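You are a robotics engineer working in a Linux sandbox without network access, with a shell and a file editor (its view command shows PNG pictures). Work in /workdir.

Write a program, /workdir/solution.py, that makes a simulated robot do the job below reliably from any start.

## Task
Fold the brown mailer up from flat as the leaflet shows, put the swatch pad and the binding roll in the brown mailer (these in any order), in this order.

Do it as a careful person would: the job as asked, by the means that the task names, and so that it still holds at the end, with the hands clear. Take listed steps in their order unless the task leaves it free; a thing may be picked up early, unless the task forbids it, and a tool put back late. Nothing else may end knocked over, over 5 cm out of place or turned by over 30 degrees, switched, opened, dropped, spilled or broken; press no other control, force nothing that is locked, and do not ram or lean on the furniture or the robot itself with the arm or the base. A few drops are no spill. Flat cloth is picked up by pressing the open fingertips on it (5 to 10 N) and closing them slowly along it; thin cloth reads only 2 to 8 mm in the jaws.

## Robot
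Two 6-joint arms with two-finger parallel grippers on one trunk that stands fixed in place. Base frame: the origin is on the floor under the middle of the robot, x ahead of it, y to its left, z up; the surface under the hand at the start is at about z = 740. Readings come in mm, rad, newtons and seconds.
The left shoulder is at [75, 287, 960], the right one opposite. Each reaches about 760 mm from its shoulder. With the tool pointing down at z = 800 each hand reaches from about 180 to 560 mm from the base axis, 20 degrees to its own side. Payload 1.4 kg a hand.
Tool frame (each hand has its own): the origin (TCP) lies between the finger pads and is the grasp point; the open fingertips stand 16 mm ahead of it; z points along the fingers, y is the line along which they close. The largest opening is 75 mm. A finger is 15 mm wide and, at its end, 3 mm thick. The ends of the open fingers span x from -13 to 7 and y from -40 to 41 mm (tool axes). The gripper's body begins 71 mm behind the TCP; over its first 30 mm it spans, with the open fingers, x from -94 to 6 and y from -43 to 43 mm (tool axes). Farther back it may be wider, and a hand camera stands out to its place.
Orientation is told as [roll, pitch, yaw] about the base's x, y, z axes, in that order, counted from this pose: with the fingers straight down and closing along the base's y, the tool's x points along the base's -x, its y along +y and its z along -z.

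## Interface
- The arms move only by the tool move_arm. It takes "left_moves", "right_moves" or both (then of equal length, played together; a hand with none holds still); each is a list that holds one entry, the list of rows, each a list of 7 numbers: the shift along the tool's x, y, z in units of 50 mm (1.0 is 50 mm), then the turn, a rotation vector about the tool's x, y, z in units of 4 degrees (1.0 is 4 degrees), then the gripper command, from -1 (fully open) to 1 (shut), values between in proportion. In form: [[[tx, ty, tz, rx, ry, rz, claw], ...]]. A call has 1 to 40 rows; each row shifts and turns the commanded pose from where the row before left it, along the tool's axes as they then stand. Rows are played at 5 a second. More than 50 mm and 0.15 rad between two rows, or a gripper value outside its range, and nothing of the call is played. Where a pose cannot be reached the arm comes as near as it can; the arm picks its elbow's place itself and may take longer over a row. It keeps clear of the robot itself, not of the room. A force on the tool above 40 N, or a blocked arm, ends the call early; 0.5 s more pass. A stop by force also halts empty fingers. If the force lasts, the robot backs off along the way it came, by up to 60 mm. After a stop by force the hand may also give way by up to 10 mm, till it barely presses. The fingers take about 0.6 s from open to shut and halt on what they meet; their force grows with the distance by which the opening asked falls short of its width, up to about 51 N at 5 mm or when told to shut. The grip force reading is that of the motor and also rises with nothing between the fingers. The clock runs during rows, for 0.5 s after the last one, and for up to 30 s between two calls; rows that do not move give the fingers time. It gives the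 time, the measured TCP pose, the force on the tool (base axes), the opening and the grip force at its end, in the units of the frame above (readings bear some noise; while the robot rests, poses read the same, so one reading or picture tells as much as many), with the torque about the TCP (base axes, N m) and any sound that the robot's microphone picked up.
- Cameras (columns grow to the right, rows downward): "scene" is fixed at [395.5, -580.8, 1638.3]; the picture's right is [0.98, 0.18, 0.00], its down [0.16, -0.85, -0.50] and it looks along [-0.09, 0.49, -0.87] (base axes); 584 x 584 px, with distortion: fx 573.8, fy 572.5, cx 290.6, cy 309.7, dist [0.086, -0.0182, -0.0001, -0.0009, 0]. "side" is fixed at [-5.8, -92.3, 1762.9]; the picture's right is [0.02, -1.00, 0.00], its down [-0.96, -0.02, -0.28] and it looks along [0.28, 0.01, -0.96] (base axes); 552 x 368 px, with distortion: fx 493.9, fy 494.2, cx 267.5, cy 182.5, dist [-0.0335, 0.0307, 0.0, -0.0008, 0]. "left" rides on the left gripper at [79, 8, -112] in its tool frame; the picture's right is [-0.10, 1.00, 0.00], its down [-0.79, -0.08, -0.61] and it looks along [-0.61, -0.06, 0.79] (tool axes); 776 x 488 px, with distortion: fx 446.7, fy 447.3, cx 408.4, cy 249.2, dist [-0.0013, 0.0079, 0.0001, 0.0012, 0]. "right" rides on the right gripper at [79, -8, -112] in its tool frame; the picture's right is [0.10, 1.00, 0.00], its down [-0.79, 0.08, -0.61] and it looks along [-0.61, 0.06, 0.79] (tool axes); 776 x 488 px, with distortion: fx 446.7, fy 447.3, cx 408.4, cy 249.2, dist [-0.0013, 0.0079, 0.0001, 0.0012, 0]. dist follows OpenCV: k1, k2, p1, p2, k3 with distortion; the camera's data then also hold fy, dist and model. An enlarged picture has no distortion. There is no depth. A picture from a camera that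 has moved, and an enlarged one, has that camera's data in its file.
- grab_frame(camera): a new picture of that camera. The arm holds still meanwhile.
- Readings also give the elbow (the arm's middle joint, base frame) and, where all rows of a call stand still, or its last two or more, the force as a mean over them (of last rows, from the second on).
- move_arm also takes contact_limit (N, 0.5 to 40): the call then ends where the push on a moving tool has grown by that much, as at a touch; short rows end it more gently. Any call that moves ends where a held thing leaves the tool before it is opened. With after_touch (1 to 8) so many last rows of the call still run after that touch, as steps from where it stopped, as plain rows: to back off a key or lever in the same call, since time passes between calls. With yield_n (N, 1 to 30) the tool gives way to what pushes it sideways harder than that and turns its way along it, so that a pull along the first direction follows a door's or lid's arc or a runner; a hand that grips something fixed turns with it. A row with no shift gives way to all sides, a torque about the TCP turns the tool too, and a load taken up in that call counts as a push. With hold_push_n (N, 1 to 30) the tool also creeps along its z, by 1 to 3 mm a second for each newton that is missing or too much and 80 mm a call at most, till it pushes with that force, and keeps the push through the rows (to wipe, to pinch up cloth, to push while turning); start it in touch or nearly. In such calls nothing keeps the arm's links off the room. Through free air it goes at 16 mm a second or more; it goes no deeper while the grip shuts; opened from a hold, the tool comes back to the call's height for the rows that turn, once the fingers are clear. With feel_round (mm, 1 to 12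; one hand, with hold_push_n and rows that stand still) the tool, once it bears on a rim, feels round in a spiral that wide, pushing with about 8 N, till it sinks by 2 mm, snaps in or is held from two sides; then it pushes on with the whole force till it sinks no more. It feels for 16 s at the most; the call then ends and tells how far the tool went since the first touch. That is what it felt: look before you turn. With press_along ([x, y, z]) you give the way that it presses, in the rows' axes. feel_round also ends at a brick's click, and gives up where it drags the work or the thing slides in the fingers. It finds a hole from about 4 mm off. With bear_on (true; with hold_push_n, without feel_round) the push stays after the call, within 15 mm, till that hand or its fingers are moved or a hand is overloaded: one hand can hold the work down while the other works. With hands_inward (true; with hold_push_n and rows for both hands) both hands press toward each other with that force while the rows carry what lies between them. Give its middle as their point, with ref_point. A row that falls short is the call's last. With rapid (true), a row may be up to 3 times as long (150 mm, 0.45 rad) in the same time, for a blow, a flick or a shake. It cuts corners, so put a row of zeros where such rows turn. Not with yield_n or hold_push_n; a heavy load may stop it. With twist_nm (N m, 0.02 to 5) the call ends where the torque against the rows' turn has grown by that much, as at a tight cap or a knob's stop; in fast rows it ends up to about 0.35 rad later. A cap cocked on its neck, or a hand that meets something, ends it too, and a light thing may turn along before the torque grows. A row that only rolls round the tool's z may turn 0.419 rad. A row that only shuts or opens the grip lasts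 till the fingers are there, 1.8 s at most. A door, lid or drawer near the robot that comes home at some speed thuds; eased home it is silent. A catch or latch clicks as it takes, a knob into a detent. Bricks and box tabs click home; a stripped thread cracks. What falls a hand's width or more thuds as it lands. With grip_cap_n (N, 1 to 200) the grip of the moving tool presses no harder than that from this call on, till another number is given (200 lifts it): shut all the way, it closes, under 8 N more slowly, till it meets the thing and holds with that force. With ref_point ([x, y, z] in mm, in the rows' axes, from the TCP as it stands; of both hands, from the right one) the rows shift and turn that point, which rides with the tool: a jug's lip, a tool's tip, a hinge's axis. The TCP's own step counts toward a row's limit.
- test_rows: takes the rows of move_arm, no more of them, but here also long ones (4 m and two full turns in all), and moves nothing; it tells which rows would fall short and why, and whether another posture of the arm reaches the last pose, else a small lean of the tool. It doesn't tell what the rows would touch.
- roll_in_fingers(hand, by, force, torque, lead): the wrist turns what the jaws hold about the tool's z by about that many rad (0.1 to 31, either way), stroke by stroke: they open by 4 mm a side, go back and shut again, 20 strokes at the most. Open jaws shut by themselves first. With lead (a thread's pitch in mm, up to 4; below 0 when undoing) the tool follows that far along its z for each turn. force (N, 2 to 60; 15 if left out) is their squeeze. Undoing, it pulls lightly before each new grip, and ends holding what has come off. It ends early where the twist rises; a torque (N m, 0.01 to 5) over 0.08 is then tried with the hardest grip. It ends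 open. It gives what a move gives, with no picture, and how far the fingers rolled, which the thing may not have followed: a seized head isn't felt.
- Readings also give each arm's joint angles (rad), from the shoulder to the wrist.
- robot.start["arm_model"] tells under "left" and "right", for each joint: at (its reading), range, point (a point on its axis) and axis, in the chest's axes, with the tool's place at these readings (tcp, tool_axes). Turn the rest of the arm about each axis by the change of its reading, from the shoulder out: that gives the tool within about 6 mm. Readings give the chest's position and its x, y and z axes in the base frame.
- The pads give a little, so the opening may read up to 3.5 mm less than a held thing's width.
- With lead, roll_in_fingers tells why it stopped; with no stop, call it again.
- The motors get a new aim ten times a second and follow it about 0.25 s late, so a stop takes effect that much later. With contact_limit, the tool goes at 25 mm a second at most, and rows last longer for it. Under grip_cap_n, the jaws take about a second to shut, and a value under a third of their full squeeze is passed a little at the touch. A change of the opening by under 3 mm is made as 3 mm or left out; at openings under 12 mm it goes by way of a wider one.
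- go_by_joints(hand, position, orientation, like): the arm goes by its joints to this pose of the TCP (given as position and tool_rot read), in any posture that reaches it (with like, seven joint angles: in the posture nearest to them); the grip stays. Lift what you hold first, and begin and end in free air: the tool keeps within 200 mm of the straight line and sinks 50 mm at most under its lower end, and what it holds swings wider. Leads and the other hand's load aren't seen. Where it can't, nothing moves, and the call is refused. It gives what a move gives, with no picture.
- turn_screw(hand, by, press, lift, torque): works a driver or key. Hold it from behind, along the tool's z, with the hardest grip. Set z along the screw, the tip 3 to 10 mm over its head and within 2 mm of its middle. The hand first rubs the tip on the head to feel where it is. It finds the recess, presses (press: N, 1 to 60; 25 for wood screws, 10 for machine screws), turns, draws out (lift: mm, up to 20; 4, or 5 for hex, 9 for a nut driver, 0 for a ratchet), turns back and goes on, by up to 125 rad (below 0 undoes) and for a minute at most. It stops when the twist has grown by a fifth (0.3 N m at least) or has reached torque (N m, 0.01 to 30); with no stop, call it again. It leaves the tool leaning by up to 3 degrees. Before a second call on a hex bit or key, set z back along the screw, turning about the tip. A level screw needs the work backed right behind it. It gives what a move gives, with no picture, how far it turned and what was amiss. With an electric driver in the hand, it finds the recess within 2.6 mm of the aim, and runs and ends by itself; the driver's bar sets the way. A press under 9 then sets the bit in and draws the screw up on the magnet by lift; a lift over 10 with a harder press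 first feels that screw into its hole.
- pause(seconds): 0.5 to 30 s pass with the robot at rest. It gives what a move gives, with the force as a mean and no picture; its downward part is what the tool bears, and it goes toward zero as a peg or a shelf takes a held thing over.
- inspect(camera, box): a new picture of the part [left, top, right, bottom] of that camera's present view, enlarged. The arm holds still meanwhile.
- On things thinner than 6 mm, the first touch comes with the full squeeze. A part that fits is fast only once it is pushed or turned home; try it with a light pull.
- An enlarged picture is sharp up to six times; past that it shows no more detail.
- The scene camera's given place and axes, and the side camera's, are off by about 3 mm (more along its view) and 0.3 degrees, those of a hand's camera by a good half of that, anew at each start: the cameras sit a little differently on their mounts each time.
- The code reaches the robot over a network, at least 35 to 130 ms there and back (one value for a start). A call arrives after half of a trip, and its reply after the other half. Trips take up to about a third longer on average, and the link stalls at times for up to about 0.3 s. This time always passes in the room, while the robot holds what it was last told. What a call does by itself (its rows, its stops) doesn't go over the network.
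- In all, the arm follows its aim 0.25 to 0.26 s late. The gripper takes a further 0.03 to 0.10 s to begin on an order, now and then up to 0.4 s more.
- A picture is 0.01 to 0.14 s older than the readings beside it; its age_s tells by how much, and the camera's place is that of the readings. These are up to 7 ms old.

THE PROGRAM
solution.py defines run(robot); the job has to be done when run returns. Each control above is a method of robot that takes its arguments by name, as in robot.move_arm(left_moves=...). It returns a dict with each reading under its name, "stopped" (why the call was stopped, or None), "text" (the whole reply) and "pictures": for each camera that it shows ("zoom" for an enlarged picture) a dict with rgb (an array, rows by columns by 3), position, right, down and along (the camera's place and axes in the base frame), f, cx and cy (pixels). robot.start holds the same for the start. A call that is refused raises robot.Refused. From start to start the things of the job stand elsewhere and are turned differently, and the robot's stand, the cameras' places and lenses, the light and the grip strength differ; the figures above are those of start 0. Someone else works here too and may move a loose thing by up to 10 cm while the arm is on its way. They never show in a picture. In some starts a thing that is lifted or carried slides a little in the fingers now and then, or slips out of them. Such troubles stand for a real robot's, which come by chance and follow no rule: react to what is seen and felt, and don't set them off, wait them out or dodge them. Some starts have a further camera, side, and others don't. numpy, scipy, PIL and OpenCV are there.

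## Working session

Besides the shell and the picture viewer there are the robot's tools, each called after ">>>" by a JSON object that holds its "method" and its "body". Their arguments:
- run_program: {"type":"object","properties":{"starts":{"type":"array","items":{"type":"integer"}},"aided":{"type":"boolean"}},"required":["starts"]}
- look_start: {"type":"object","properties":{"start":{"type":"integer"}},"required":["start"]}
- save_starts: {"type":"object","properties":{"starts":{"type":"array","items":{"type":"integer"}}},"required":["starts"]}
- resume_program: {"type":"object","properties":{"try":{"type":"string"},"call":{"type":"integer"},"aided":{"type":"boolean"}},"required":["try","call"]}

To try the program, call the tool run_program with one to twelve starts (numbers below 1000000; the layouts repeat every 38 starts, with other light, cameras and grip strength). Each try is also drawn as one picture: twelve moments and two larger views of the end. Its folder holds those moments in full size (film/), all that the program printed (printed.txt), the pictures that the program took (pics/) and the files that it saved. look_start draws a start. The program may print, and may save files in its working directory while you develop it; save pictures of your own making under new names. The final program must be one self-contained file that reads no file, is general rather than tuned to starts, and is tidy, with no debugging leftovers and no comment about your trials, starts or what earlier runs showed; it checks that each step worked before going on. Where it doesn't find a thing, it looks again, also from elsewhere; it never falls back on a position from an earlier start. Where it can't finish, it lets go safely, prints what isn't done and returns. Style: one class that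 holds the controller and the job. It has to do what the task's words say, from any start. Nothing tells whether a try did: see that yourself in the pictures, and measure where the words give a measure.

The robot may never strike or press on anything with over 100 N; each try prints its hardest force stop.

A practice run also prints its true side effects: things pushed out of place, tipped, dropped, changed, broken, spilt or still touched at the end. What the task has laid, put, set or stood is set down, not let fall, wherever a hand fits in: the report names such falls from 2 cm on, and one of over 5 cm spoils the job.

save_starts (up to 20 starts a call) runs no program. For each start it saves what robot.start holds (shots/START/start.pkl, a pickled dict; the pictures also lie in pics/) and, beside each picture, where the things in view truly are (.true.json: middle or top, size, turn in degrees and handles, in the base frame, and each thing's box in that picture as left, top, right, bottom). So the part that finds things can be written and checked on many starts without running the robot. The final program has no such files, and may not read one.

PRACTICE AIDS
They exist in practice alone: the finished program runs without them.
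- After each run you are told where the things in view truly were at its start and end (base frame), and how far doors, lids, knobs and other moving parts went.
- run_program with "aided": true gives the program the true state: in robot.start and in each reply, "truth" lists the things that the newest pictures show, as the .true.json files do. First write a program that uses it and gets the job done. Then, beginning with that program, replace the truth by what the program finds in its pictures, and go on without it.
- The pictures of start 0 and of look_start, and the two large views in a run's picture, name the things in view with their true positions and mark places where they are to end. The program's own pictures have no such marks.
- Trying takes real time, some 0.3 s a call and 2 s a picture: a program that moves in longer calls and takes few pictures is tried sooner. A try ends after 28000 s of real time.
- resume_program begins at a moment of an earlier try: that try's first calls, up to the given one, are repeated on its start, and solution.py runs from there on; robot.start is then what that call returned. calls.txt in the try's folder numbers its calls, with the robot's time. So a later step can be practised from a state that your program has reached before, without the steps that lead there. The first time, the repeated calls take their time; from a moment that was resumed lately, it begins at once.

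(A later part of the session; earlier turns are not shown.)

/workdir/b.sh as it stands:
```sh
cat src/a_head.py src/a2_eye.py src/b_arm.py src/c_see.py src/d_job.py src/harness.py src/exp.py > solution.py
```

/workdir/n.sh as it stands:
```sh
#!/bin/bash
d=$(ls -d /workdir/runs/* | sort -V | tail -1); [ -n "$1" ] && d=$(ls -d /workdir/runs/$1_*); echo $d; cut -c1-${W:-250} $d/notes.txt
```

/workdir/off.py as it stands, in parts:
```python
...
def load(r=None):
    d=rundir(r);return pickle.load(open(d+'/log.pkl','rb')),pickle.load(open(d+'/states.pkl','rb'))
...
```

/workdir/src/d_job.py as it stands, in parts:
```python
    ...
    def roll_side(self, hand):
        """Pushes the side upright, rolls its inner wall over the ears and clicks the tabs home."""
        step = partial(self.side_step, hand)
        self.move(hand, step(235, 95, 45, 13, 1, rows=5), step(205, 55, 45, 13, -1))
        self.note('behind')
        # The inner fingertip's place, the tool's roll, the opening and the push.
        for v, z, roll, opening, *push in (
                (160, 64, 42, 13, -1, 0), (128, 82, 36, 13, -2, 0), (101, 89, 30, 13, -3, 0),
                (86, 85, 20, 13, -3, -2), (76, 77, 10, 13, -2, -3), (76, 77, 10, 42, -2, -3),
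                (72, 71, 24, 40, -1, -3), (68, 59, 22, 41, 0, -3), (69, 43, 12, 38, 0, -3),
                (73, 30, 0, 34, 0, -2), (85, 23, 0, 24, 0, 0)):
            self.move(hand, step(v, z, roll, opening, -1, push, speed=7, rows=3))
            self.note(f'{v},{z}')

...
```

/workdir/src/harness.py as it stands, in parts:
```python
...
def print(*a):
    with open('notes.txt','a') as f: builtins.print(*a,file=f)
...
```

```bash
cd /workdir && cat src/a2_eye.py src/c_see.py && cat smoke.py && cat off.py
```

```text
def card_edges():
    """Points along every panel's rim: the panel's number, the flat point, the outward normal."""
    found = []
    for number, panel in enumerate(PANELS.values()):
        for a, b in zip(panel.corners, np.roll(panel.corners, -1, 0)):
            length = np.linalg.norm(b - a)
            normal = vec(a[1] - b[1], b[0] - a[0]) / length
            normal *= np.sign(normal @ (a - panel.corners.mean(0)))
            for along in np.arange(3, length - 2, 5):
                found.append((number, *(a + (b - a) * along / length), CARD / 2, *normal, 0))
    found = np.array(found)
    return found[:, 0].astype(int), found[:, 1:4], found[:, 4:]


EDGE_PANEL, EDGE_POINT, EDGE_NORMAL = card_edges()


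@lru_cache(64)
def stacked(angle_items):
    return [np.array(part) for part in zip(*fold(dict(angle_items)).values())]


def placed(pose, angles):
    """All panels' turns and shifts in the base frame, for a mailer at x, y and yaw."""
    turns, shifts = stacked(tuple(angles.items()))
    yaw = spin((0, 0, pose[2]))
    return yaw @ turns, shifts @ yaw.T + (pose[0], pose[1], TABLE)


def view_of(picture):
    """A picture with its camera, and with what in it has the colour of card or of the table."""
    red, green, blue = cv2.split(cv2.GaussianBlur(picture['rgb'].astype(np.float32), (0, 0), 0.8))
    chroma = (red - blue) / (red + blue + 10)
    card = (chroma > 0.1) & (green > 0.62 * red) & (green < 0.92 * red)
    table = (chroma < -0.1) & (green > 0.62 * blue)
    return View(vec(*picture['position']),
                np.array([picture['right'], picture['down'], picture['along']], float),
                vec(picture['f'], picture.get('fy', picture['f'])),
                vec(picture['cx'], picture['cy']), picture.get('dist', np.zeros(5)),
                cv2.merge([red, green, blue]), card.astype(np.float32), table.astype(np.float32))


def project(view, points):
    """The pixels of points; those far outside the field of view get a pixel off the picture."""
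    local = (points - view.position) @ view.axes.T
    flat = local[..., :2] / np.maximum(local[..., 2:], 1)
    x, y = flat[..., 0], flat[..., 1]
    k1, k2, p1, p2, k3 = view.dist
    r2 = np.minimum(x * x + y * y, 2)
    bulge = 1 + r2 * (k1 + r2 * (k2 + r2 * k3))
    bent = np.stack([x * bulge + 2 * p1 * x * y + p2 * (r2 + 2 * x * x),
                     y * bulge + 2 * p2 * x * y + p1 * (r2 + 2 * y * y)], -1)
    return np.where(r2[..., None] < 2, bent, flat) * view.focal + view.centre


def sample(image, pixels):
    """The image's values at these pixels, 0 off the picture."""
    spots = np.clip(pixels, -9, 9999).astype(np.float32).reshape(-1, 2)
    padded = np.resize(spots, (len(spots) // 1000 + 1, 1000, 2))
    values = cv2.remap(image, padded, None, cv2.INTER_LINEAR)
    return values.reshape(-1, *image.shape[2:])[:len(spots)].reshape(*pixels.shape[:-1],
                                                                    *image.shape[2:])


def first_hit(eye, points, turns, shifts):
    """How far along the ray from the eye through each point (1 at the point) card is met."""
    nearest = np.full(len(points), np.inf)
    for panel, turn, shift in zip(PANELS.values(), turns, shifts):
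        start, rays = (eye - shift) @ turn, (points - eye) @ turn
        far = (CARD / 2 - start[2]) / np.where(abs(rays[:, 2]) > 1e-9, rays[:, 2], 1e-9)
        met = (far > 0) & inside(panel.corners, start + far[:, None] * rays)
        nearest = np.where(met, np.minimum(nearest, far), nearest)
    return nearest


def outline(view, pose, angles):
    """The rim points that form the card's outline: their numbers, and their flat points."""
    turns, shifts = placed(pose, angles)
    turn, shift = turns[EDGE_PANEL], shifts[EDGE_PANEL]
    eye = np.einsum('ni,nij->nj', view.position - shift, turn) - EDGE_POINT
    rim_shows = (eye * EDGE_NORMAL).sum(1) > 0
    flat = EDGE_POINT + np.outer(np.sign(eye[:, 2]) * np.where(rim_shows, -1, 1), UP * CARD / 2)
    clear = np.all([np.isinf(first_hit(view.position, np.einsum(
        'nij,nj->ni', turn, EDGE_POINT + out * EDGE_NORMAL) + shift, turns, shifts))
        for out in (1.5, 5)], 0)
    broadside = abs(eye[:, 2]) > 0.1 * np.linalg.norm(eye, axis=1)
    chosen = np.flatnonzero(clear & broadside)
    return chosen, flat[chosen]


def carried(pose, angles, chosen, flat):
    """Flat points of the chosen rim points' panels, in the base frame."""
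    turns, shifts = placed(pose, angles)
    return np.einsum('nij,nj->ni', turns[EDGE_PANEL[chosen]], flat) + shifts[EDGE_PANEL[chosen]]


def find_edges(view, pose, angles, reach):
    """Seeks the step from card to table across the expected outline, `reach` pixels each way."""
    chosen, flat = outline(view, pose, angles)
    normals = EDGE_NORMAL[chosen]
    at, out, along = (project(view, carried(pose, angles, chosen, flat + step))
                      for step in (0, normals, np.cross(normals, UP)))
    across = (along - at)[:, ::-1] * (1, -1)
    across *= (np.sign(((out - at) * across).sum(1))
               / (np.linalg.norm(across, axis=1) + 1e-9))[:, None]
    offsets = np.arange(-reach - 3, reach + 3.1, 0.5)
    line = at[:, None] + across[:, None] * offsets[:, None]
    warmth = sample(view.colour[..., 0] - view.colour[..., 2], line)
    drop = ((warmth[:, 4:-8] - warmth[:, 8:-4]) * sample(view.card, line[:, :-12])
            * sample(view.table, line[:, 12:]))
    best = np.clip(drop.argmax(1), 1, drop.shape[1] - 2)
    before, peak, after = (drop[np.arange(len(at)), best + k] for k in (-1, 0, 1))
    finer = np.clip((before - after) / (2 * (before - 2 * peak + after) - 1e-6), -1, 1)
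    pixels = at + across * (offsets[6:-6][best] + finer / 2)[:, None]
    seen = peak > 12
    return Edges(chosen[seen], flat[seen], pixels[seen], across[seen])


def misfit(view, pose, angles, edges):
    """How many pixels each found edge lies from where this mailer would have it."""
    at = project(view, carried(pose, angles, edges.chosen, edges.flat))
    return ((at - edges.pixels) * edges.across).sum(1)


def nudged(view, change):
    """The view with its camera turned (degrees) and shifted (mm) a little."""
    return view._replace(axes=spin(change[:3]) @ view.axes, position=view.position + change[3:])


def align(view, pose, angles, camera_doubt, pose_doubt, angle_doubt, reaches):
    """Fits camera, pose and crease angles to the edges in a view, each within its doubt."""
    names = list(angle_doubt)
    doubt = np.r_[np.repeat(camera_doubt, 3), np.repeat(pose_doubt, (2, 1)),
                  list(angle_doubt.values())]

    def unpack(x):
        x = x * doubt
        return (nudged(view, x[:6]), pose + x[6:9],
                {**angles, **{name: angles.get(name, 0) + d for name, d in zip(names, x[9:])}})

    x = np.zeros(len(doubt))
    for reach in reaches:
        edges = find_edges(*unpack(x), reach)
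        for _ in range(3):
            off = misfit(*unpack(x), edges)
            slopes = np.array([misfit(*unpack(x + 0.01 * step), edges) - off
                               for step in np.eye(len(x))]) / 0.01
            weighted = slopes / (1 + (5 * off / reach) ** 2) / reach
            x = x - np.linalg.solve(weighted @ slopes.T + np.eye(len(x)), weighted @ off + x)
    good = abs(misfit(*unpack(x), edges)) < 1.5
    spread = doubt * np.sqrt(np.diag(np.linalg.inv(weighted @ slopes.T + np.eye(len(x)))))
    return Fit(*unpack(x), Edges(*(part[good] for part in edges)), spread[6:9],
               dict(zip(names, spread[9:])))


def outline_scores(view, pose, angles, turns, shifts):
    """For rigid moves of the mailer, the share of its outline that parts card from table."""
    chosen, flat = (part[::3] for part in outline(view, pose, angles))
    pairs = np.array([carried(pose, angles, chosen, flat + out * EDGE_NORMAL[chosen])
                      for out in (-9, 9)])
    sign = cv2.GaussianBlur(view.card - view.table, (0, 0), 2)
    scores = []
    for first in range(0, len(turns), 2000):
        moved = (pairs @ turns[first:first + 2000, None].swapaxes(-1, -2)
                 + shifts[first:first + 2000, None, None])
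        inner, outer = sample(sign, project(view, moved)).swapaxes(0, 1)
        scores.append((np.minimum(inner, -outer) + (inner - outer) / 4).mean(1) / 1.5)
    return np.concatenate(scores)


def lattice(*spans):
    """All combinations of values, each from minus to plus its span in the given steps."""
    axes = [np.arange(-(span // step), span // step + 1) * step for span, step in spans]
    return np.stack(np.meshgrid(*axes), -1).reshape(-1, len(spans)).astype(float)


def seek_mailer(view, pose, angles, far, turned):
    """The best pose of the mailer within that far and that many degrees, with its score."""
    for moves in (lattice((far, 14), (far, 14), (turned, 5)), lattice((9, 3), (9, 3), (3, 1))):
        turns = Rotation.from_euler('z', moves[:, 2:], degrees=True).as_matrix()
        centre = vec(pose[0], pose[1], 0)
        scores = outline_scores(view, pose, angles, turns,
                                centre - turns @ centre + moves * (1, 1, 0))
        pose = pose + moves[scores.argmax()]
    return pose, scores.max()


def seek_camera(view, pose):
    """The view with its camera turned so that it best shows the flat blank at this pose."""
    for moves in (lattice((7.5, 1.5), (7.5, 1.5), (6, 3)), lattice((1, 0.5), (1, 0.5), (2, 1))):
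        turns = view.axes.T @ Rotation.from_rotvec(moves, degrees=True).as_matrix() @ view.axes
        scores = outline_scores(view, pose, {}, turns, view.position - turns @ view.position)
        view = view._replace(axes=view.axes @ turns[scores.argmax()])
    return view


    # ---- Seeing

    def picture(self, camera):
        return self.robot.grab_frame(camera=camera)['pictures'][camera]

    def shoot(self, hand):
        """The arm's posture, and a picture of the hand's camera placed in the tool's frame."""
        view = view_of(self.picture(hand))
        position, axes = self.mount[hand]
        turn = view.axes.T @ axes
        return (self.posture(hand, view.position - turn @ position, turn, self.push[hand]),
                view._replace(position=position, axes=axes))

    def sight(self, hand, shot, errors=None):
        """The view of a shot, from where the camera truly was."""
        errors = self.errors[hand] if errors is None else errors
        place, turn = self.corrected(hand, shot[0], errors)
        mount = nudged(shot[1], errors[24:])
        return mount._replace(position=place + turn @ mount.position, axes=mount.axes @ turn.T)

    def within_reach(self, hand, step):
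        """The step, drawn lower or toward the hand's shoulder as far as its reach asks."""
        origin, axes, _ = self.frame(hand)
        home = ((self.shoulder(hand) + (150, 0, 0) - origin) @ axes - step.point) * (1, 1, 0)
        for back in np.arange(0, 1, 0.05):
            for height in (step.point[2], min(step.point[2], 130)):
                nearer = step._replace(point=vec(*step.point[:2], height) + back * home)
                if self.room(hand, [nearer]) > 20:
                    return nearer
        raise Trouble(f'the {hand} hand cannot get above the mailer')

    def find_blank(self):
        """The blank's rough pose: from the fixed cameras if they show it, else from the hands."""
        def best_of(pictures):
            return max((seek_mailer(view_of(picture), vec(360, 100, 0), {}, 230, 60)
                        for picture in pictures), key=lambda found: found[1])

        pose, score = best_of(picture for name, picture in self.robot.start['pictures'].items()
                              if name not in HANDS)
        for v in (260, 120):
            if score > 0.25:
                break
            self.pose = vec(360, 0, 0)
            self.play({hand: self.swing(hand, Step((-60, v, 230), tool(-35))) for hand in HANDS})
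            pose, score = best_of(map(self.picture, ('scene', *HANDS)))
        if score < 0.15:
            raise Trouble('the flat mailer is not to be seen')
        return pose

    def survey(self):
        """Views the blank from many postures, to learn its pose and both arms' errors."""
        blank = self.find_blank()
        self.pose = vec(max(blank[0], 380), blank[1], np.clip(blank[2], 5, 15))
        shots = []
        for point, turn in SURVEY:
            step = Step(point, tool(*turn))
            self.play({hand: self.swing(hand, self.within_reach(hand, step)) for hand in HANDS})
            shots += [(hand, self.shoot(hand)) for hand in HANDS]
        fits = [align(seek_camera(self.sight(hand, shot), blank), blank, {}, (3, 15), (0, 0), {},
                      (20, 12, 6, 3)) for hand, shot in shots]
        blank = self.calibrate(blank, shots, [fit.edges for fit in fits])
        edges = [find_edges(self.sight(hand, shot), blank, {}, 5) for hand, shot in shots]
        self.pose = self.calibrate(blank, shots, edges)
        return [self.sight(hand, shot) for hand, shot in shots]

    def calibrate(self, blank, shots, edges):
        """Fits both arms' errors and the blank's pose to the edges found in the shots."""
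        used = [(hand, shot, found) for (hand, shot), found in zip(shots, edges)
                if len(found.chosen) > 50]
        if min(sum(hand == each for each, _, _ in used) for hand in HANDS) < 5:
            raise Trouble('the hands do not see enough of the blank')
        doubt = np.r_[20, 20, 3, ARM_ERRORS, ARM_ERRORS]

        def unpack(x):
            return blank + (x * doubt)[:3], dict(zip(HANDS, np.split((x * doubt)[3:], 2)))

        def misses(x):
            pose, errors = unpack(x)
            return 0.3 * np.concatenate([x] + [
                misfit(self.sight(hand, shot, errors[hand]), pose, {}, found)
                for hand, shot, found in used])

        start = np.r_[0, 0, 0, self.errors['left'], self.errors['right']] / doubt
        result = least_squares(misses, start, loss='soft_l1', f_scale=0.3, max_nfev=15)
        if np.median(abs(result.fun[len(doubt):])) > 0.3 * 2.5:
            raise Trouble('the pictures of the blank do not agree')
        pose, self.errors = unpack(result.x)
        for hand in HANDS:
            self.aim[hand] = self.true_pose(hand)
        return pose

    def look(self, hand, *creases):
        shot = self.shoot(hand)

"""smoke.py run stage: runs solution.py against a kinematic fake from that checkpoint; prints the call to resume from"""
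import sys,pickle,glob,os,runpy,numpy as np,cv2
from scipy.spatial.transform import Rotation
d=os.path.abspath(glob.glob(f'runs/{int(sys.argv[1]):03d}_*')[0]);S=pickle.load(open(d+'/states.pkl','rb'))[int(sys.argv[2])]
pics=pickle.load(open('shots/25/start.pkl','rb'))['pictures'];FD=np.diag([-1.,1,-1])
class Fake:
    class Refused(Exception): pass
    def __init__(s):
        s.P={h:(p,S['order'][h][1]) for h,p in zip(('left','right'),S['_pos'])};s.g=dict(S['opening']);s.t=S['_clock'];s.start=s.rep()
        if s.t==0: s.start=pickle.load(open('/workdir/shots/25/start.pkl','rb'))
    def rep(s):
        r={'stopped':None,'clock':s.t,'text':'','pictures':{}}
        for h in s.P: r.update({h+'_position':s.P[h][0],h+'_tool_rot':Rotation.from_matrix(s.P[h][1]@FD).as_euler('xyz'),h+'_grip_width':max(s.g[h],9),h+'_finger_force':10,h+'_wrist_force':(0,0,0),h+'_moment':(0,0,0)})
        return r
    def move_arm(s,**k):
        for h in s.P:
            for r in k.get(h+'_moves',[[]])[0]:
                r=np.array(r);assert np.linalg.norm(r[:3])<=1 and np.linalg.norm(r[3:6])*4<=8.59
                p,R=s.P[h];s.P[h]=p+R@r[:3]*50,R@cv2.Rodrigues(np.radians(r[3:6]*4))[0];s.g[h]=(1-r[6])*37.5
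        s.t+=.7+.2*max(len(v[0]) for n,v in k.items() if 'moves' in n);return s.rep()
    def pause(s,seconds): s.t+=seconds;return s.rep()
    def grab_frame(s,camera):
        p=dict(pics[camera if camera in pics else 'scene'])
        if camera in s.P: m=S['mount'][camera];x,R=s.P[camera];A=m[1]@R.T;p.update(position=x+R@m[0],right=A[0],down=A[1],along=A[2])
        return {'pictures':{camera:p},'text':'','stopped':None,'clock':s.t}
os.makedirs('/tmp/smoke',exist_ok=True);os.chdir('/tmp/smoke');open('notes.txt','w').close()
f=Fake();runpy.run_path('/workdir/solution.py')['run'](f);t=open('notes.txt').read()
print(t[t.index('EXC'):][:400] if 'EXC' in t else f'ok {f.t-S["_clock"]:.0f} s, {len(t)} chars')
print('resume',os.path.basename(d),[l.split()[:2] for l in open(d+'/calls.txt') if abs(float(l.split()[1])-S['_clock'])<.7])
import sys,pickle,glob,time
src=''.join(open('src/'+f).read() for f in('a_head.py','a2_eye.py','b_arm.py','c_see.py','d_job.py'));exec(src)
from mont import mont
from PIL import Image
np.set_printoptions(precision=1,suppress=True,linewidth=200)
h=open('src/harness.py').read();exec(h[h.index('def plain'):h.index('class Spy')])
def rundir(r=None):
    return glob.glob(f'runs/{int(r):03d}_*')[0] if r else sorted(glob.glob('runs/*'))[-1]
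def load(r=None):
    d=rundir(r);return pickle.load(open(d+'/log.pkl','rb')),pickle.load(open(d+'/states.pkl','rb'))
def job(state):
    j=MailerJob.__new__(MailerJob);j.__dict__.update(unplain(plain(state)));return j
def shot_of(e): return e['posture'],view_of(e['pic'])._replace(position=e['mount'][0],axes=e['mount'][1])
def view_at(e): return view_of(e['pic'])._replace(position=e['view'][0],axes=e['view'][1])
def draw(img,view,pose,angles,col=(0,255,0),all_=False):
    img=np.ascontiguousarray(img)
    if all_:
        T,S=placed(pose,angles);P=np.einsum('nij,nj->ni',T[EDGE_PANEL],EDGE_POINT+UP*1.4)+S[EDGE_PANEL]
    else:
        ch,fl=outline(view,pose,angles);P=carried(pose,angles,ch,fl)
    for p in project(view,P):
        if abs(p).max()<3000: cv2.circle(img,(int(p[0]*8),int(p[1]*8)),10,col,-1,cv2.LINE_AA,3)
    return img
def show(ims,n=3,w=520,tags=None):
    ims=[cv2.resize(m,(w,int(w*m.shape[0]/m.shape[1])),interpolation=cv2.INTER_AREA) for m in ims]
    Image.fromarray(mont(ims,n,None,tags or [str(i) for i in range(len(ims))])).save('v/a.png')
```

```bash
cd /workdir && W=150 ./n.sh 085 | sed -n '/stage 8/,$p'; W=150 ./n.sh 086 | sed -n '1,/stage 10/p'
```

```text
== stage 8 at 400.1
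[402] behind: l(-16,210,51) e(-1,0,0) F(-2,-1,1) g13/0   
[404] 160,64: l(-16,162,61) e(-1,-3,0) F(1,2,-2) g13/0   
[406] 128,82: l(-16,131,79) e(-1,-3,0) F(1,1,-2) g13/0 Lo=74  
[408] 101,89: l(-16,102,88) e(-1,-4,1) F(1,1,-1) g13/0 Lo=91 Lt=13 Li=11  
[409] 86,85: l(-16,91,83) e(-1,-1,-1) F(-1,4,2) g13/0 Lt=28 Lfe=102 Lbe=106 Li=18  
[410] 76,77: l(-15,84,76) e(0,1,-1) F(-1,3,3) g13/0 Lt=48  
[412] 76,77: l(-15,91,75) e(0,-5,0) F(1,-1,2) g42/1 Lt=53 Lfe=97 Lbe=99  
[414] 72,71: l(-16,88,65) e(-1,-2,0) F(-1,0,3) g39/1 Lt=61 Lbe=98  
[415] 68,59: l(-16,87,52) e(-1,0,0) F(-2,2,4) g42/0 Lt=75 Li=26  
[417] 69,43: l(-15,86,40) e(0,-2,0) F(2,0,4) g40/0 Lfe=95 Lbe=95 Li=51 front=83  
[418] 73,30: l(-15,89,31) e(0,-1,0) F(-2,1,3) g34/1 Lo=89 Lt=81 Lfe=91 Lbe=91 Li=64  
[420] 85,23: l(-15,96,25) e(0,-1,1) F(0,-1,3) g24/1 Lt=88 Li=72 front=84  
[421] pinch: l(-16,100,25) e(-1,3,1) F(-1,3,4) g9/40 Lt=69 Li=111  
[424] slack: l(-15,97,24) e(1,-3,0) F(0,1,2) g20/1 Li=97  
[426] low: l(-14,98,13) e(1,-2,1) F(0,0,2) g20/0 Lt=74 Li=96  
[427] pinch: l(-14,101,12) e(1,1,0) F(1,0,3) g8/48 Lt=71 Li=109  
[429] slide: l(-14,101,12) e(1,1,0) F(-1,1,26) g8/48   
[432] slack: l(-15,102,12) e(-1,0,0) F(1,1,0) g20/0 Lt=69  
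[433] low: l(-16,101,12) e(-1,1,-1) F(2,0,-1) g20/0   
[435] pinch: l(-16,101,12) e(-1,1,-1) F(-3,2,1) g8/52   
[436] slide: l(-16,101,11) e(0,0,-1) F(-3,1,27) g8/52   
[439] slack: l(-16,100,11) e(0,0,0) F(0,1,1) g20/0   
[441] low: l(-15,99,12) e(0,-1,-1) F(0,0,0) g20/0   
[442] pinch: l(-15,100,12) e(0,0,-1) F(0,1,0) g8/52 Li=111  
[444] slide: l(-15,101,11) e(0,1,-1) F(-1,2,27) g8/52   
[447] let go: l(-15,99,11) e(0,-1,0) F(-1,0,1) g27/0 Li=101  
[452] on: l(-16,98,65) e(-1,-1,2) F(0,0,9) g0/36 Lo=51 Lt=49 Li=70  
[453] press14: l(-16,95,65) e(0,-3,0) F(-1,0,16) g0/36 Lo=53 Lfe=93 Lbe=93 back=85  
[454] press22: l(-16,94,64) e(-1,-1,-1) F(0,-1,24) g0/36 Lt=47 Lfe=95 Lbe=95 Li=73  
[456] look3: l(-15,130,129) e(0,0,-2) F(-1,0,-2) g0/36 Lfe=92 Lbe=92 Li=66  
== stage 9 at 456.4
[461] unhold: r(-15,50,93) e(0,1,0) F(3,-1,0) g50/0   
[464] look4: l(-23,44,90) e(-1,-2,1) F(-1,2,1) g50/0   
[468] hold: l(13,31,9) e(0,-1,0) F(-2,3,25) g50/0 Lo=46 Lbe=90 Li=70 M[ 0.9  3.5 -1. ] 
[470] look5: r(-15,190,100) e(0,2,1) F(-2,1,0) g75/0  M[ 0.9  3.5 -1. ] 
[474] rim 0.7: r(-17,191,10) e(-2,3,0) F(-2,9,0) g75/0   
[476] lift: r(-18,178,48) e(-3,6,-1) F(0,7,2) g75/1 Ri=20 Rt=19  
[481] look6: r(-14,212,56) e(1,2,1) F(2,0,1) g75/0 Ri=7 Rt=6  
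[483] under: r(-16,187,29) e(-1,0,1) F(1,0,0) g75/0   
[484] 210,16: r(-16,184,39) e(-1,3,-2) F(-1,0,0) g75/1 Ri=9 Rt=8 Ro=4  
[486] 190,42: r(-15,165,63) e(0,5,-3) F(3,0,-2) g75/0 Ri=16 Rt=15 Ro=13  
[488] 166,62: r(-15,144,82) e(0,8,-4) F(-3,3,0) g75/0 Rt=17 Ro=28  
[489] 133,79: r(-14,109,101) e(1,6,-3) F(0,2,0) g75/1 Ri=13 Rt=14 Ro=58  
[491] 102,88: r(-15,76,111) e(0,4,-1) F(-3,1,-1) g75/0 Ri=12 Rt=12 Ro=83  
[500] look7: r(-15,208,118) e(0,2,-2) F(-1,0,-1) g75/0 Ri=8 Rt=8 M[ 1.7 -6.9  0.2] 
== stage 10 at 499.8
[502] behind: r(-14,211,53) e(1,2,1) F(-1,0,1) g13/0 Ro=45 M[-1.6  6.9 -0.2] 
[504] 160,64: r(-16,165,62) e(-1,0,1) F(3,-1,-2) g13/0  M[-1.5  6.9 -0.2] 
[506] 128,82: r(-16,132,80) e(-1,-1,0) F(-1,1,0) g13/0 Ro=68 M[-1.5  6.9 -0.2] 
[508] 101,89: r(-16,104,90) e(-1,-3,3) F(-5,2,0) g13/0 Ro=87 M[-1.5  7.  -0.2] 
[509] 86,85: r(-16,91,86) e(-1,-1,2) F(-2,2,2) g13/0 Ri=16 Rt=17 Ro=90 M[-1.5  6.9 -0.2] 
[510] 76,77: r(-16,81,79) e(-1,-2,2) F(-4,3,4) g13/0 Ri=20 Rt=38 Rbe=91 M[-1.4  6.9 -0.2] 
[511] 76,77: r(-15,91,76) e(0,-5,1) F(3,-2,2) g42/1 Rt=47 M[-1.5  7.  -0.2] 
[513] 72,71: r(-15,87,67) e(0,-3,3) F(2,-1,2) g39/1 Ri=19 Rt=54 M[-1.4  6.9 -0.2] 
[514] 68,59: r(-17,86,55) e(-2,-1,2) F(0,-1,3) g39/1 Rt=80 Ro=86 M[-1.3  6.8 -0.3] 
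[515] 69,43: r(-17,86,43) e(-2,-2,2) F(-3,1,5) g39/1 front=88 Ri=23 Rfe=95 Rt=98 Ro=90 M[-1.3  6.9 -0.2] 
[517] 73,30: r(-15,85,34) e(0,-5,2) F(-3,1,3) g34/1 Ri=40 Rfe=93 M[-1.2  6.9 -0.2] 
[518] 85,23: r(-14,89,28) e(1,-8,3) F(-1,-3,3) g24/1 Ri=57 M[-1.3  6.8 -0.2] 
[520] pinch: r(-16,90,28) e(-1,-7,3) F(1,1,6) g15/52 Ri=91 Rfe=91 Rt=77 Rbe=90 M[-1.2  7.  -0.2] 
EXC Trouble the side is not between the fingers ['<lambda>:990', 'roll_side:931']
[520] end: l(10,34,9) e(0,-2,0) F(-2,3,25) g50/0  M[-1.2  7.  -0.2] 
[520] end: r(-16,90,28) e(-1,-7,3) F(1,1,6) g15/52  M[-1.2  7.  -0.2] 
/workdir/runs/086_start25
resumed /workdir/runs/085_start25/states.pkl 8
== stage 8 at 401.3
[403] behind: l(-16,210,51) e(-1,0,0) F(-1,-1,2) g13/0 Lo=47 Lt=9 Lfe=92 Lbe=92 Li=8 front=81 back=83 Rfe=92 Rbe=90 lid=-7  
[406] 160,64: l(-16,162,61) e(-1,-2,0) F(0,1,-2) g13/0   
[407] 128,82: l(-16,130,79) e(-1,-3,0) F(-2,1,0) g13/0 Lo=74  
[409] 101,89: l(-16,102,88) e(-1,-5,1) F(0,1,0) g13/0 Lo=91 Lt=13 Li=11  
[410] 86,85: l(-16,91,83) e(-1,-1,-1) F(-3,4,2) g13/0 Lt=27 Lfe=102 Lbe=106 Li=18  
[411] 76,77: l(-16,84,76) e(-1,1,-1) F(-1,3,2) g13/0 Lt=49  
[413] 76,77: l(-15,90,75) e(0,-6,0) F(1,-1,2) g42/0 Lt=54 Lfe=94 Lbe=96  
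[414] 72,71: l(-16,88,65) e(-1,-2,1) F(0,0,6) g39/1 Lt=61  
[416] 68,59: l(-17,87,52) e(-2,0,-1) F(0,1,4) g42/0 Lt=76 Lfe=97 Lbe=98 Li=26  
[418] 69,43: l(-16,87,39) e(-1,0,-1) F(-2,1,4) g37/1 Lfe=93 Lbe=92 Li=54 front=83  
[420] 73,30: l(-15,90,31) e(0,0,0) F(-2,2,2) g34/1 Lo=88 Lt=81 Lfe=90 Lbe=89 Li=64  
[421] 85,23: l(-15,96,25) e(0,-1,1) F(-1,0,3) g22/2 Lt=91 Li=71 front=85  
== stage 9 at 421.1
[424] pinch: l(-15,100,23) e(0,4,-2) F(2,2,6) g9/52 Lo=90 Lt=72 Li=108 back=85  
[427] slack: l(-16,100,23) e(-1,1,-1) F(0,0,1) g20/0 Lt=69  
[430] pinch8: l(-15,101,21) e(0,1,-1) F(0,1,0) g9/20 Li=111  
[432] slide: l(-15,102,19) e(0,1,-2) F(1,0,25) g9/21 Lt=80 Li=100  CLICKCLICK
[434] slide: l(-15,103,17) e(0,1,-2) F(0,0,26) g9/21 front=87 back=87  
[438] slack: l(-15,101,18) e(1,-1,1) F(0,1,0) g20/0   
[440] let go: l(-15,101,17) e(0,0,-1) F(1,0,-1) g26/0   
[446] on: l(-17,99,64) e(-2,0,1) F(-1,0,13) g0/31   
[448] press14: l(-16,98,64) e(0,-1,0) F(0,1,19) g0/32 Lt=88 Li=93  
[449] press22: l(-17,98,63) e(-1,0,-1) F(1,0,24) g0/32 Lt=94 Li=87  
[451] look0: l(-16,130,130) e(-1,0,-1) F(2,-1,0) g0/32   
== stage 10 at 450.8
```

```bash
cd /workdir && python3 - <<'E'
import re
s=open('src/d_job.py').read()
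s=s.replace("""(76, 77, 10, 13, -2, -3), (76, 77, 10, 42, -2, -3),
                (72, 71, 24, 40, -1, -3), (68, 59, 22, 41, 0, -3),""","""(76, 77, 10, 13, -2, -3), (76, 77, 10, 52, -1, -3),
                (72, 71, 24, 51, 0, -3), (68, 59, 22, 45, 0, -3),""")
open('src/d_job.py','w').write(s)
E
sh b.sh; python3 smoke.py 86 11
```

```text
ok 71 s, 1987 chars
resume 086_start25 [['252', '494.0'], ['253', '494.2']]
```

>>> {"method": "resume_program", "body": {"try": "086_start25", "call": 253, "aided": true}}

```text
start 25: the program ran to its end; ended at 542 s after 32 calls; force stops 0; side effects: mailer is still touched; picture: runs/087_start25/film.png
truly, at the start (base frame, mm): brown mailer middle [410.0, 125.0, 741.0], turned -78.0 degrees; swatch pad middle [557.0, -105.0, 752.0], turned 164.0 degrees; brown mailer inside top [414.0, 126.0, 743.0], turned -78.0 degrees; binding roll middle [386.0, -208.0, 756.0], turned 56.0 degrees; brown mailer left outer wall middle [382.0, 254.0, 741.0], turned to 0.0 degrees (shut 90.0, open 0.0); brown mailer left wall top middle [375.0, 286.0, 741.0], turned to 0.0 degrees (shut 90.0, open 0.0); brown mailer left front ear middle [293.0, 231.0, 741.0], turned to 0.0 degrees (shut 90.0, open 0.0); brown mailer left back ear middle [472.0, 270.0, 741.0], turned to 0.0 degrees (shut 90.0, open 0.0); brown mailer left inner wall middle [368.0, 317.0, 741.0], turned to 0.0 degrees (shut 90.0, open 0.0); brown mailer front wall middle [320.0, 105.0, 741.0], turned to 0.0 degrees (shut 90.0, open 0.0); brown mailer right inner wall middle [452.0, -67.0, 741.0], turned to 0.0 degrees (shut 90.0, open 0.0); brown mailer back wall middle [501.0, 145.0, 741.0], turned to 0.0 degrees (shut 90.0, open 0.0);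 brown mailer right front ear middle [348.0, -20.0, 741.0], turned to -0.0 degrees (shut 90.0, open 0.0); brown mailer right wall top middle [445.0, -36.0, 741.0], turned to 0.0 degrees (shut 90.0, open 0.0); brown mailer right outer wall middle [439.0, -5.0, 741.0], turned to 0.0 degrees (shut 90.0, open 0.0); brown mailer left lid wing middle [568.0, 276.0, 741.0], turned to 0.0 degrees (shut 90.0, open 0.0)
truly, at the end (base frame, mm): brown mailer middle [420.0, 123.0, 741.0], turned -77.0 degrees; swatch pad middle [566.0, -108.0, 752.0], turned 161.0 degrees; brown mailer inside top [424.0, 124.0, 743.0], turned -77.0 degrees; binding roll middle [386.0, -208.0, 756.0], turned 56.0 degrees; brown mailer left inner wall middle [398.0, 217.0, 771.0], turned to 87.2 degrees (shut 90.0, open 0.0); brown mailer left outer wall middle [396.0, 224.0, 771.0], turned to 89.5 degrees (shut 90.0, open 0.0); brown mailer back wall middle [482.0, 138.0, 771.0], turned to 89.3 degrees (shut 90.0, open 0.0); brown mailer front wall middle [357.0, 109.0, 770.0], turned to 89.4 degrees (shut 90.0, open 0.0); brown mailer left back ear middle [432.0, 229.0, 770.0], turned to 89.6 degrees (shut 90.0, open 0.0); brown mailer left front ear middle [362.0, 213.0, 770.0], turned to 89.6 degrees (shut 90.0, open 0.0); brown mailer left wall top middle [397.0, 221.0, 799.0], turned to 92.1 degrees (shut 90.0, open 0.0); brown mailer right wall top middle [442.0, 26.0, 800.0], turned to 86.1 degrees (shut 90.0, open 0.0); brown mailer right lid wing middle [516.0, 29.0, 863.0], turned to -0.0 degrees (shut 90.0, open 0.0); brown mailer right outer wall middle [443.0, 23.0, 771.0], turned to 89.5 degrees (shut 90.0, open 0.0); brown mailer right inner wall middle [441.0, 29.0, 771.0],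 turned to 93.2 degrees (shut 90.0, open 0.0); brown mailer right front ear middle [407.0, 18.0, 770.0], turned to 89.6 degrees (shut 90.0, open 0.0)
truly, parts that move: brown mailer left outer wall turns from 90 (shut) to 0 (open) degrees: 0 at the start, 0 to 91.9 on the way, 89.5 at the end; brown mailer left wall top turns from 90 (shut) to 0 (open) degrees: 0 at the start, 0 to 93.9 on the way, 92.1 at the end; brown mailer left front ear turns from 90 (shut) to 0 (open) degrees: 0 at the start, 0 to 101.6 on the way, 89.6 at the end; brown mailer left back ear turns from 90 (shut) to 0 (open) degrees: 0 at the start, 0 to 106.2 on the way, 89.6 at the end; brown mailer left inner wall turns from 90 (shut) to 0 (open) degrees: 0 at the start, 0 to 111 on the way, 87.2 at the end; brown mailer front wall turns from 90 (shut) to 0 (open) degrees: 0 at the start, 0 to 89.4 on the way, 89.4 at the end; brown mailer right inner wall turns from 90 (shut) to 0 (open) degrees: 0 at the start, 0 to 109.6 on the way, 93.2 at the end; brown mailer back wall turns from 90 (shut) to 0 (open) degrees: 0 at the start, 0 to 89.3 on the way, 89.3 at the end
```

```bash
cd /workdir && W=150 ./n.sh 087; python3 - <<'E'
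from PIL import Image
im=Image.open('runs/087_start25/film.png');print(im.size)
E
ls runs/087_start25/ runs/087_start25/film
```

```text
/workdir/runs/087_start25
resumed /workdir/runs/086_start25/states.pkl 11
== stage 11 at 495.3
[498] behind: r(-15,210,54) e(0,0,2) F(0,0,2) g13/0 Lo=90 Lt=92 Lfe=90 Lbe=90 Li=87 front=88 Ri=9 back=88 Rfe=92 Rt=8 Ro=45 Rbe=90 lid=-7  
[500] 160,64: r(-16,165,63) e(-1,0,2) F(3,0,0) g13/0 Ro=47  
[502] 128,82: r(-16,132,80) e(-1,-1,1) F(0,0,-2) g13/0 Ro=73  
[503] 101,89: r(-15,102,91) e(0,-4,4) F(-2,1,0) g13/0 Ri=10 Rt=10 Ro=90  
[504] 86,85: r(-15,91,87) e(0,-2,3) F(-2,3,2) g13/0 Ri=20 Rt=23  
[506] 76,77: r(-15,82,79) e(0,0,2) F(-1,2,3) g13/0 Rt=43  
[507] 76,77: r(-16,99,75) e(-1,-3,1) F(2,-1,2) g52/1 Rt=50  
[508] 72,71: r(-17,95,63) e(-2,-1,1) F(2,-1,2) g52/0 Rt=60  
[509] 68,59: r(-18,90,52) e(-3,1,1) F(-1,0,2) g45/1 Rt=79 Ro=88  
[511] 69,43: r(-17,88,42) e(-2,0,2) F(-1,0,3) g38/1 Ri=22 Rt=98  
[512] 73,30: r(-17,90,35) e(-2,0,4) F(0,-1,4) g32/1 Ri=41  
[514] 85,23: r(-15,96,29) e(0,-1,5) F(-1,-1,3) g23/2 Ri=57 Ro=90  
== stage 12 at 513.8
[516] pinch: r(-17,98,28) e(-1,3,-1) F(2,2,6) g8/52 Ri=109 Rfe=90 Rt=71  
[519] slack: r(-16,99,28) e(0,1,1) F(-1,-1,-1) g19/0   
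[523] pinch8: r(-16,101,23) e(-1,1,2) F(0,0,1) g9/20   
[524] slide: r(-16,101,22) e(0,0,-2) F(1,-1,27) g9/21 Ri=99 Rt=81  CLICKCLICK
[526] slide: r(-16,100,20) e(0,0,-1) F(0,0,25) g9/20   
[529] slack: r(-16,101,22) e(0,0,1) F(1,-1,-1) g20/0 Ri=98  
[532] let go: r(-16,101,23) e(0,0,1) F(0,0,-2) g26/0   
[538] on: r(-18,101,64) e(-3,2,1) F(0,0,5) g0/30   
[539] press14: r(-17,100,64) e(1,-1,0) F(2,-1,16) g0/30   
[540] press22: r(-18,100,63) e(-1,0,-1) F(1,0,22) g0/30 Ri=93 Rt=86  
[542] look0: r(-15,131,131) e(0,1,0) F(3,-1,0) g0/30   
== stage 13 at 542.2
(1280, 1000)
runs/087_start25/:
calls.txt
film
film.png
log.pkl
notes.txt
pics
printed.txt
solution.py
states.pkl

runs/087_start25/film:
00_397s.png
01_418s.png
02_418s.png
03_441s.png
04_441s.png
05_464s.png
06_464s.png
07_491s.png
08_491s.png
09_517s.png
10_517s.png
11_542s.png
```

View /workdir/runs/087_start25/film.png

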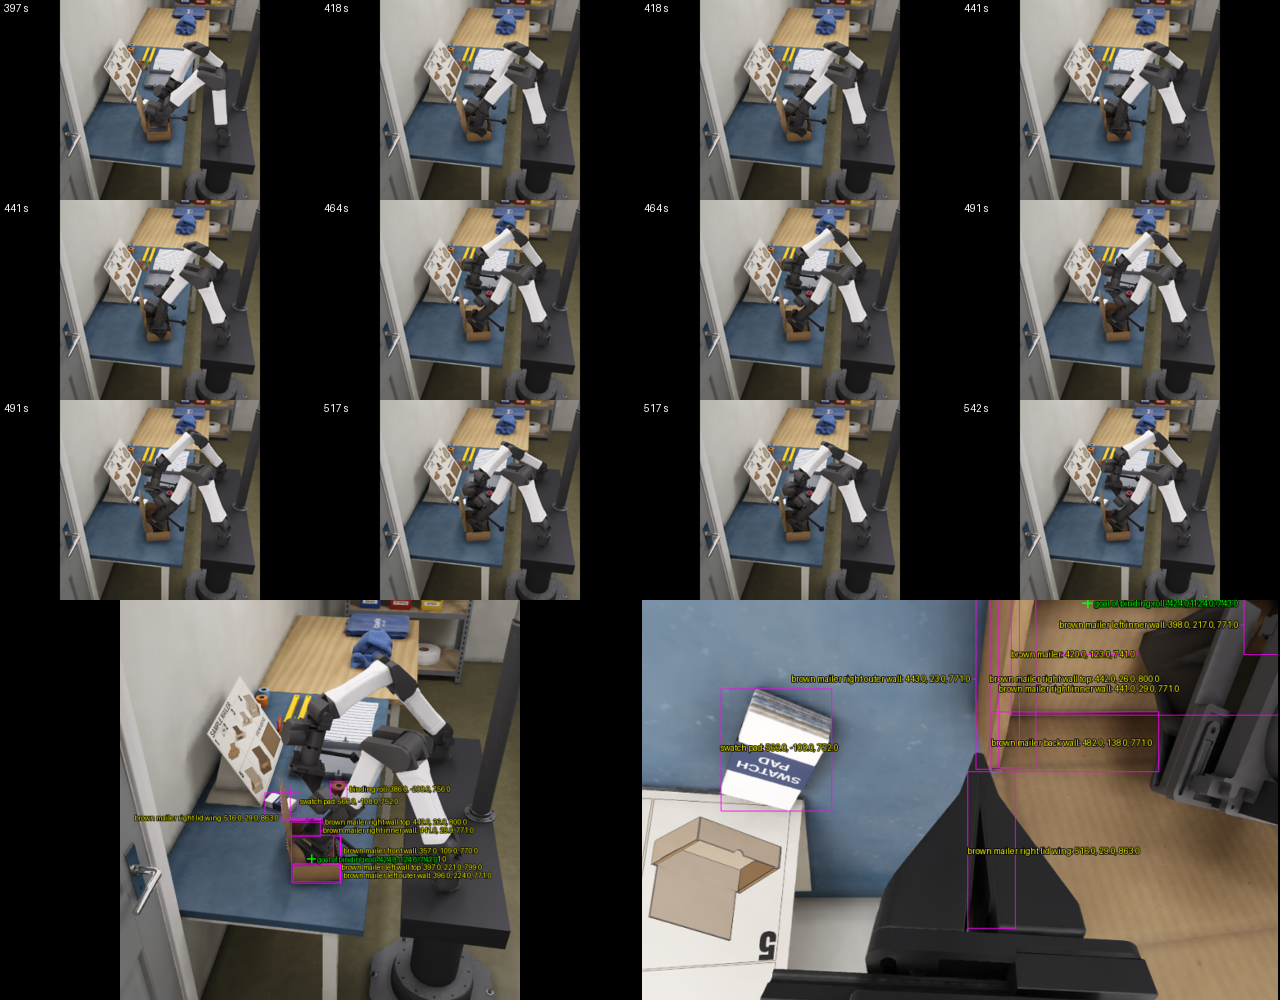

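```bash
cd /workdir && python3 - <<'E'
import pickle,numpy as np
L=pickle.load(open('layouts.pkl','rb'))
for k,v in L.items():
    M=np.array(v['M']);a=np.radians(M[2]);R=np.array([[np.cos(a),-np.sin(a)],[np.sin(a),np.cos(a)]])
    f=lambda p:'(%4.0f,%4.0f)'%tuple((np.array(p[:2])-M[:2])@R)
    print(k,M.round().astype(int),'pad',np.round(v['pad']).astype(int),f(v['pad']),'roll',np.round(v['roll']).astype(int),f(v['roll']),'tray',None if v['tray'] is None else np.round(v['tray'][:2]).astype(int))
E
cat dry.py
```

```text
0 [264 113  -7] pad [ 365 -191  107] ( 137,-289) roll [ 259 -192 -101] (  32,-303) tray [ 289 -385]
1 [464 191  23] pad [602 -92  32] (  16,-314) roll [ 468 -134   87] (-123,-301) tray [ 489 -335]
2 [390 191 -22] pad [ 408 -158  127] ( 147,-317) roll [ 303 -205   27] (  68,-400) tray [ 389 -385]
3 [420 154  12] pad [ 478 -136   47] (  -4,-296) roll [ 319 -153 -172] (-163,-279) tray [ 439 -335]
4 [436 159   5] pad [ 369 -126  169] ( -92,-278) roll [261 -79  38] (-195,-222) tray [ 389 -335]
5 [385 141   4] pad [ 573 -130  -44] ( 169,-283) roll [ 434 -136   24] (  30,-280) tray None
6 [307 126   6] pad [514 -92  66] ( 183,-238) roll [ 327 -151   13] (  -9,-278) tray [ 389 -335]
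7 [434 243  45] pad [412 -35 -41] (-212,-181) roll [292 -22 -62] (-288, -87) tray [ 389 -235]
8 [382 163 -20] pad [ 409  -99 -134] ( 115,-237) roll [ 238 -174  121] ( -20,-366) tray None
9 [453 128  35] pad [ 482 -185  -57] (-156,-273) roll [ 350 -105  140] (-218,-132) tray [ 389 -385]
10 [393 134  -6] pad [ 577 -110  -12] ( 208,-223) roll [ 474 -136  145] ( 109,-260) tray None
11 [285 270  -3] pad [414  10  32] ( 142,-253) roll [ 278  -19 -172] (   8,-289) tray [ 339 -235]
12 [407 208  -9] pad [334 -90 -18] ( -25,-306) roll [503 -10 -69] ( 129,-200) tray [ 389 -285]
13 [398  75 -13] pad [ 533 -195  109] ( 192,-233) roll [ 318 -220   91] ( -12,-305) tray None
14 [280 227  10] pad [390 -61  25] (  58,-303) roll [257 -72  16] ( -75,-290) tray None
15 [401 201 -27] pad [448 -61 120] ( 161,-212) roll [345 -84  53] (  79,-279) tray [ 389 -335]
16 [325 179  -7] pad [448 -40   0] ( 149,-202) roll [ 338 -111  -30] (  48,-286) tray [ 389 -285]
17 [307 242  -8] pad [428  17 171] ( 151,-206) roll [340 -98 -48] (  80,-332) tray [ 389 -285]
18 [275 106  -2] pad [ 390 -148 -125] ( 124,-250) roll [ 200 -192  -61] ( -65,-300) tray None
19 [344  91  23] pad [ 493 -185   88] (  29,-312) roll [ 295 -209   -1] (-162,-257) tray [ 389 -385]
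20 [426 260  20] pad [574 -34  54] (  39,-327) roll [ 428  -23 -144] ( -95,-267) tray [ 489 -235]
21 [375 282  25] pad [553 -21 -98] (  33,-350) roll [444 -37 -51] ( -72,-318) tray [ 439 -235]
22 [412 184   6] pad [ 564 -143   28] ( 117,-341) roll [ 433 -139  -16] ( -13,-323) tray [ 489 -335]
23 [436 136 -20] pad [ 355 -170  -24] (  29,-315) roll [ 480 -109  150] ( 125,-215) tray [ 389 -385]
24 [385 244 -18] pad [ 462  -73 -173] ( 171,-278) roll [313 -58 -50] (  25,-309) tray [ 439 -285]
25 [410 125  12] pad [ 557 -105  164] (  96,-256) roll [ 386 -208   56] ( -93,-321) tray None
26 [389 250 -12] pad [423 -47 -12] (  95,-283) roll [305 -24 -82] ( -25,-285) tray [ 339 -285]
27 [285 271  21] pad [368 -37 -30] ( -33,-317) roll [224  48 157] (-137,-186) tray None
28 [342 189  25] pad [400 -65  21] ( -55,-255) roll [240 -64 -55] (-199,-186) tray [ 289 -335]
29 [265  85 -13] pad [ 379 -179  152] ( 170,-232) roll [ 239 -208   40] (  41,-291) tray None
30 [376  54  16] pad [ 343 -251  157] (-116,-284) roll [ 516 -200  172] (  65,-283) tray [ 389 -435]
31 [422 -22  20] pad [ 375 -246 -159] (-121,-194) roll [ 254 -223   75] (-227,-131) tray [ 389 -435]
32 [431 223   8] pad [384 -93 -40] ( -91,-306) roll [534 -68  36] (  61,-303) tray [ 439 -285]
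33 [336 229  26] pad [ 467  -79 -155] ( -17,-334) roll [ 314  -44 -115] (-139,-236) tray [ 389 -285]
34 [424 209  36] pad [333 -49 -80] (-225,-155) roll [424 -36   5] (-144,-198) tray [ 439 -335]
35 [397 164 -20] pad [ 499 -118 -173] ( 192,-230) roll [ 378 -111  120] (  76,-265) tray [ 389 -335]
36 [214 140  11] pad [375 -80 -64] ( 116,-247) roll [ 256 -136 -138] ( -11,-279) tray [ 289 -385]
37 [415 170  19] pad [ 465 -104   13] ( -42,-275) roll [ 300 -123 -154] (-204,-240) tray [ 339 -335]
import sys,pickle,inspect
src=''.join(open('src/'+f).read() for f in('a_head.py','a2_eye.py','b_arm.py','c_see.py','d_job.py'));exec(src)
import geo
np.set_printoptions(precision=0,suppress=True,linewidth=200)
SHORT={'front':'F','back':'B','lid':'lid','tuck':'tk'}
for s in HANDS:
    for n,k in(('outer','O'),('top','T'),('inner','I'),('front ear','fe'),('back ear','be'),('wing','w')): SHORT[f'{s} {n}']=s[0].upper()+k
class Fake:
    def __init__(s,start):
        s.start=start;s.P={h:(vec(*start[h+'_position']),Rotation.from_euler('xyz',start[h+'_tool_rot']).as_matrix()@FINGERS_DOWN) for h in HANDS};s.g={h:75 for h in HANDS};s.t=0
    def rep(s):
        r={'stopped':None,'clock':s.t,'text':''}
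        for h in HANDS: r.update({h+'_position':s.P[h][0],h+'_tool_rot':Rotation.from_matrix(s.P[h][1]@FINGERS_DOWN).as_euler('xyz'),h+'_grip_width':max(s.g[h],9),h+'_finger_force':10,h+'_wrist_force':(0,0,0)})
        return r
    def move_arm(s,**k):
        for h in HANDS:
            for r in k.get(h+'_moves',[[]])[0]:
                assert np.linalg.norm(r[:3])<=1 and np.linalg.norm(r[3:6])*4<=8.59
                p,R=s.P[h];s.P[h]=p+R@r[:3]*50,R@spin(vec(*r[3:6])*4);s.g[h]=(1-r[6])*37.5
        s.t+=.7+.2*max(len(v[0]) for n,v in k.items() if 'moves' in n);return s.rep()
    def pause(s,seconds): s.t+=seconds;return s.rep()
class Dry(MailerJob):
    def __init__(s,k,pose):
        super().__init__(Fake(pickle.load(open(f'shots/{k}/start.pkl','rb'))));s.pose=vec(*pose);s.rec=[];s.free=False
    def true_pose(s,h): return s.aim[h] if h in s.aim else super().true_pose(h)
    def look(s,hand,*a,**k):
        s.rec[-1]['look']=hand
        return True
    def swing(s,h,st):
        s.free=True;r=super().swing(h,st);s.free=False;return r
    def row(s,h,*a):
        r=super().row(h,*a);fn=[f.function for f in inspect.stack(0) if f.function not in('row','swing','straight','move','travel','<listcomp>','<dictcomp>','<lambda>','<module>')][:2] or ['-']
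        s.rec.append(dict(h=h,P={x:s.aim[x] for x in HANDS},g=dict(s.opening),an=dict(s.angles),free=s.free,fn=fn[0]+'<'+fn[-1],pose=s.pose.copy()));return r
def spheres(j,h,P,g):
    q,m=j.inverse(h,*P);_,_,pts,ax=j.forward(h,q);S=geo.spheres_c(g);J4,el=pts[3],pts[2]
    return np.vstack([P[0]+S[:,:3]@P[1].T,pts[4]+25*ax[4],J4,(2*J4+el)/3,(J4+2*el)/3,el]),np.r_[S[:,3],geo.ARM_R],m
def check(j,tray=None,verbose=True,lim=dict(ik=12,slab=15,hands=15,card=12,board=20,tray=10,wall=20)):
    worst={}
    for r in j.rec:
        h=r['h'];C,rr,m=spheres(j,h,r['P'][h],r['g'][h]);o='left' if h=='right' else 'right';C2,r2,_=spheres(j,o,r['P'][o],r['g'][o])
        box=lambda lo,hi:(np.linalg.norm(np.maximum(np.maximum(vec(*lo)-C,C-vec(*hi)),0),axis=1)-rr).min()
        v=dict(ik=m,slab=box((-200,-360,830),(130,360,890)),hands=(np.linalg.norm(C[:,None]-C2,axis=2)-rr[:,None]-r2).min())
        if r['free']:
            L=(C-(r['pose'][0],r['pose'][1],740))@spin((0,0,r['pose'][2]));t,_=geo.tree({SHORT[k]:a for k,a in r['an'].items()});v['card']=min((t.query(L)[0]-rr).min(),(L[:,2]-rr).min())
        if tray is not None:
            d=np.stack([((tray[0]+195+.5*(C[:,2]-740))-C[:,0])*.894,C[:,1]-tray[1]-340,C[:,2]-1010],1);v['board']=(np.where((d>0).any(1),np.linalg.norm(np.maximum(d,0),axis=1),d.max(1))-rr).min()
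            v['tray']=box((tray[0]-140,tray[1]-135,740),(tray[0]+140,tray[1]+135,795));v['wall']=(tray[0]+411-C[:,0]-rr).min()
        for k,x in v.items():
            if x<lim[k]: key=(r['fn'],h[0],k);worst[key]=min(worst.get(key,(99,'')),(x,str(((r['P'][h][0]+16*r['P'][h][1][:,2]-(r['pose'][0],r['pose'][1],740))@spin((0,0,r['pose'][2]))).round().astype(int).tolist()).replace(' ','')+'FM'[not r['free']]))
    return worst
if __name__=='__main__':
    for pose in eval(sys.argv[1]):
        j=Dry(30,pose)
        try:
            for h in HANDS: j.travel(h,j.within_reach(h,Step((20,170,190),tool(-75,0,10))))
            j.rec=[]
            for st in j.stages()[1:]: st()
        except Trouble as e: print(e,j.rec[-1]['fn'])
        print(pose,round(j.robot.t),'; '.join(f'{a} {b} {c} {v[0]:.0f} {v[1]}' for (a,b,c),v in check(j).items()))
```

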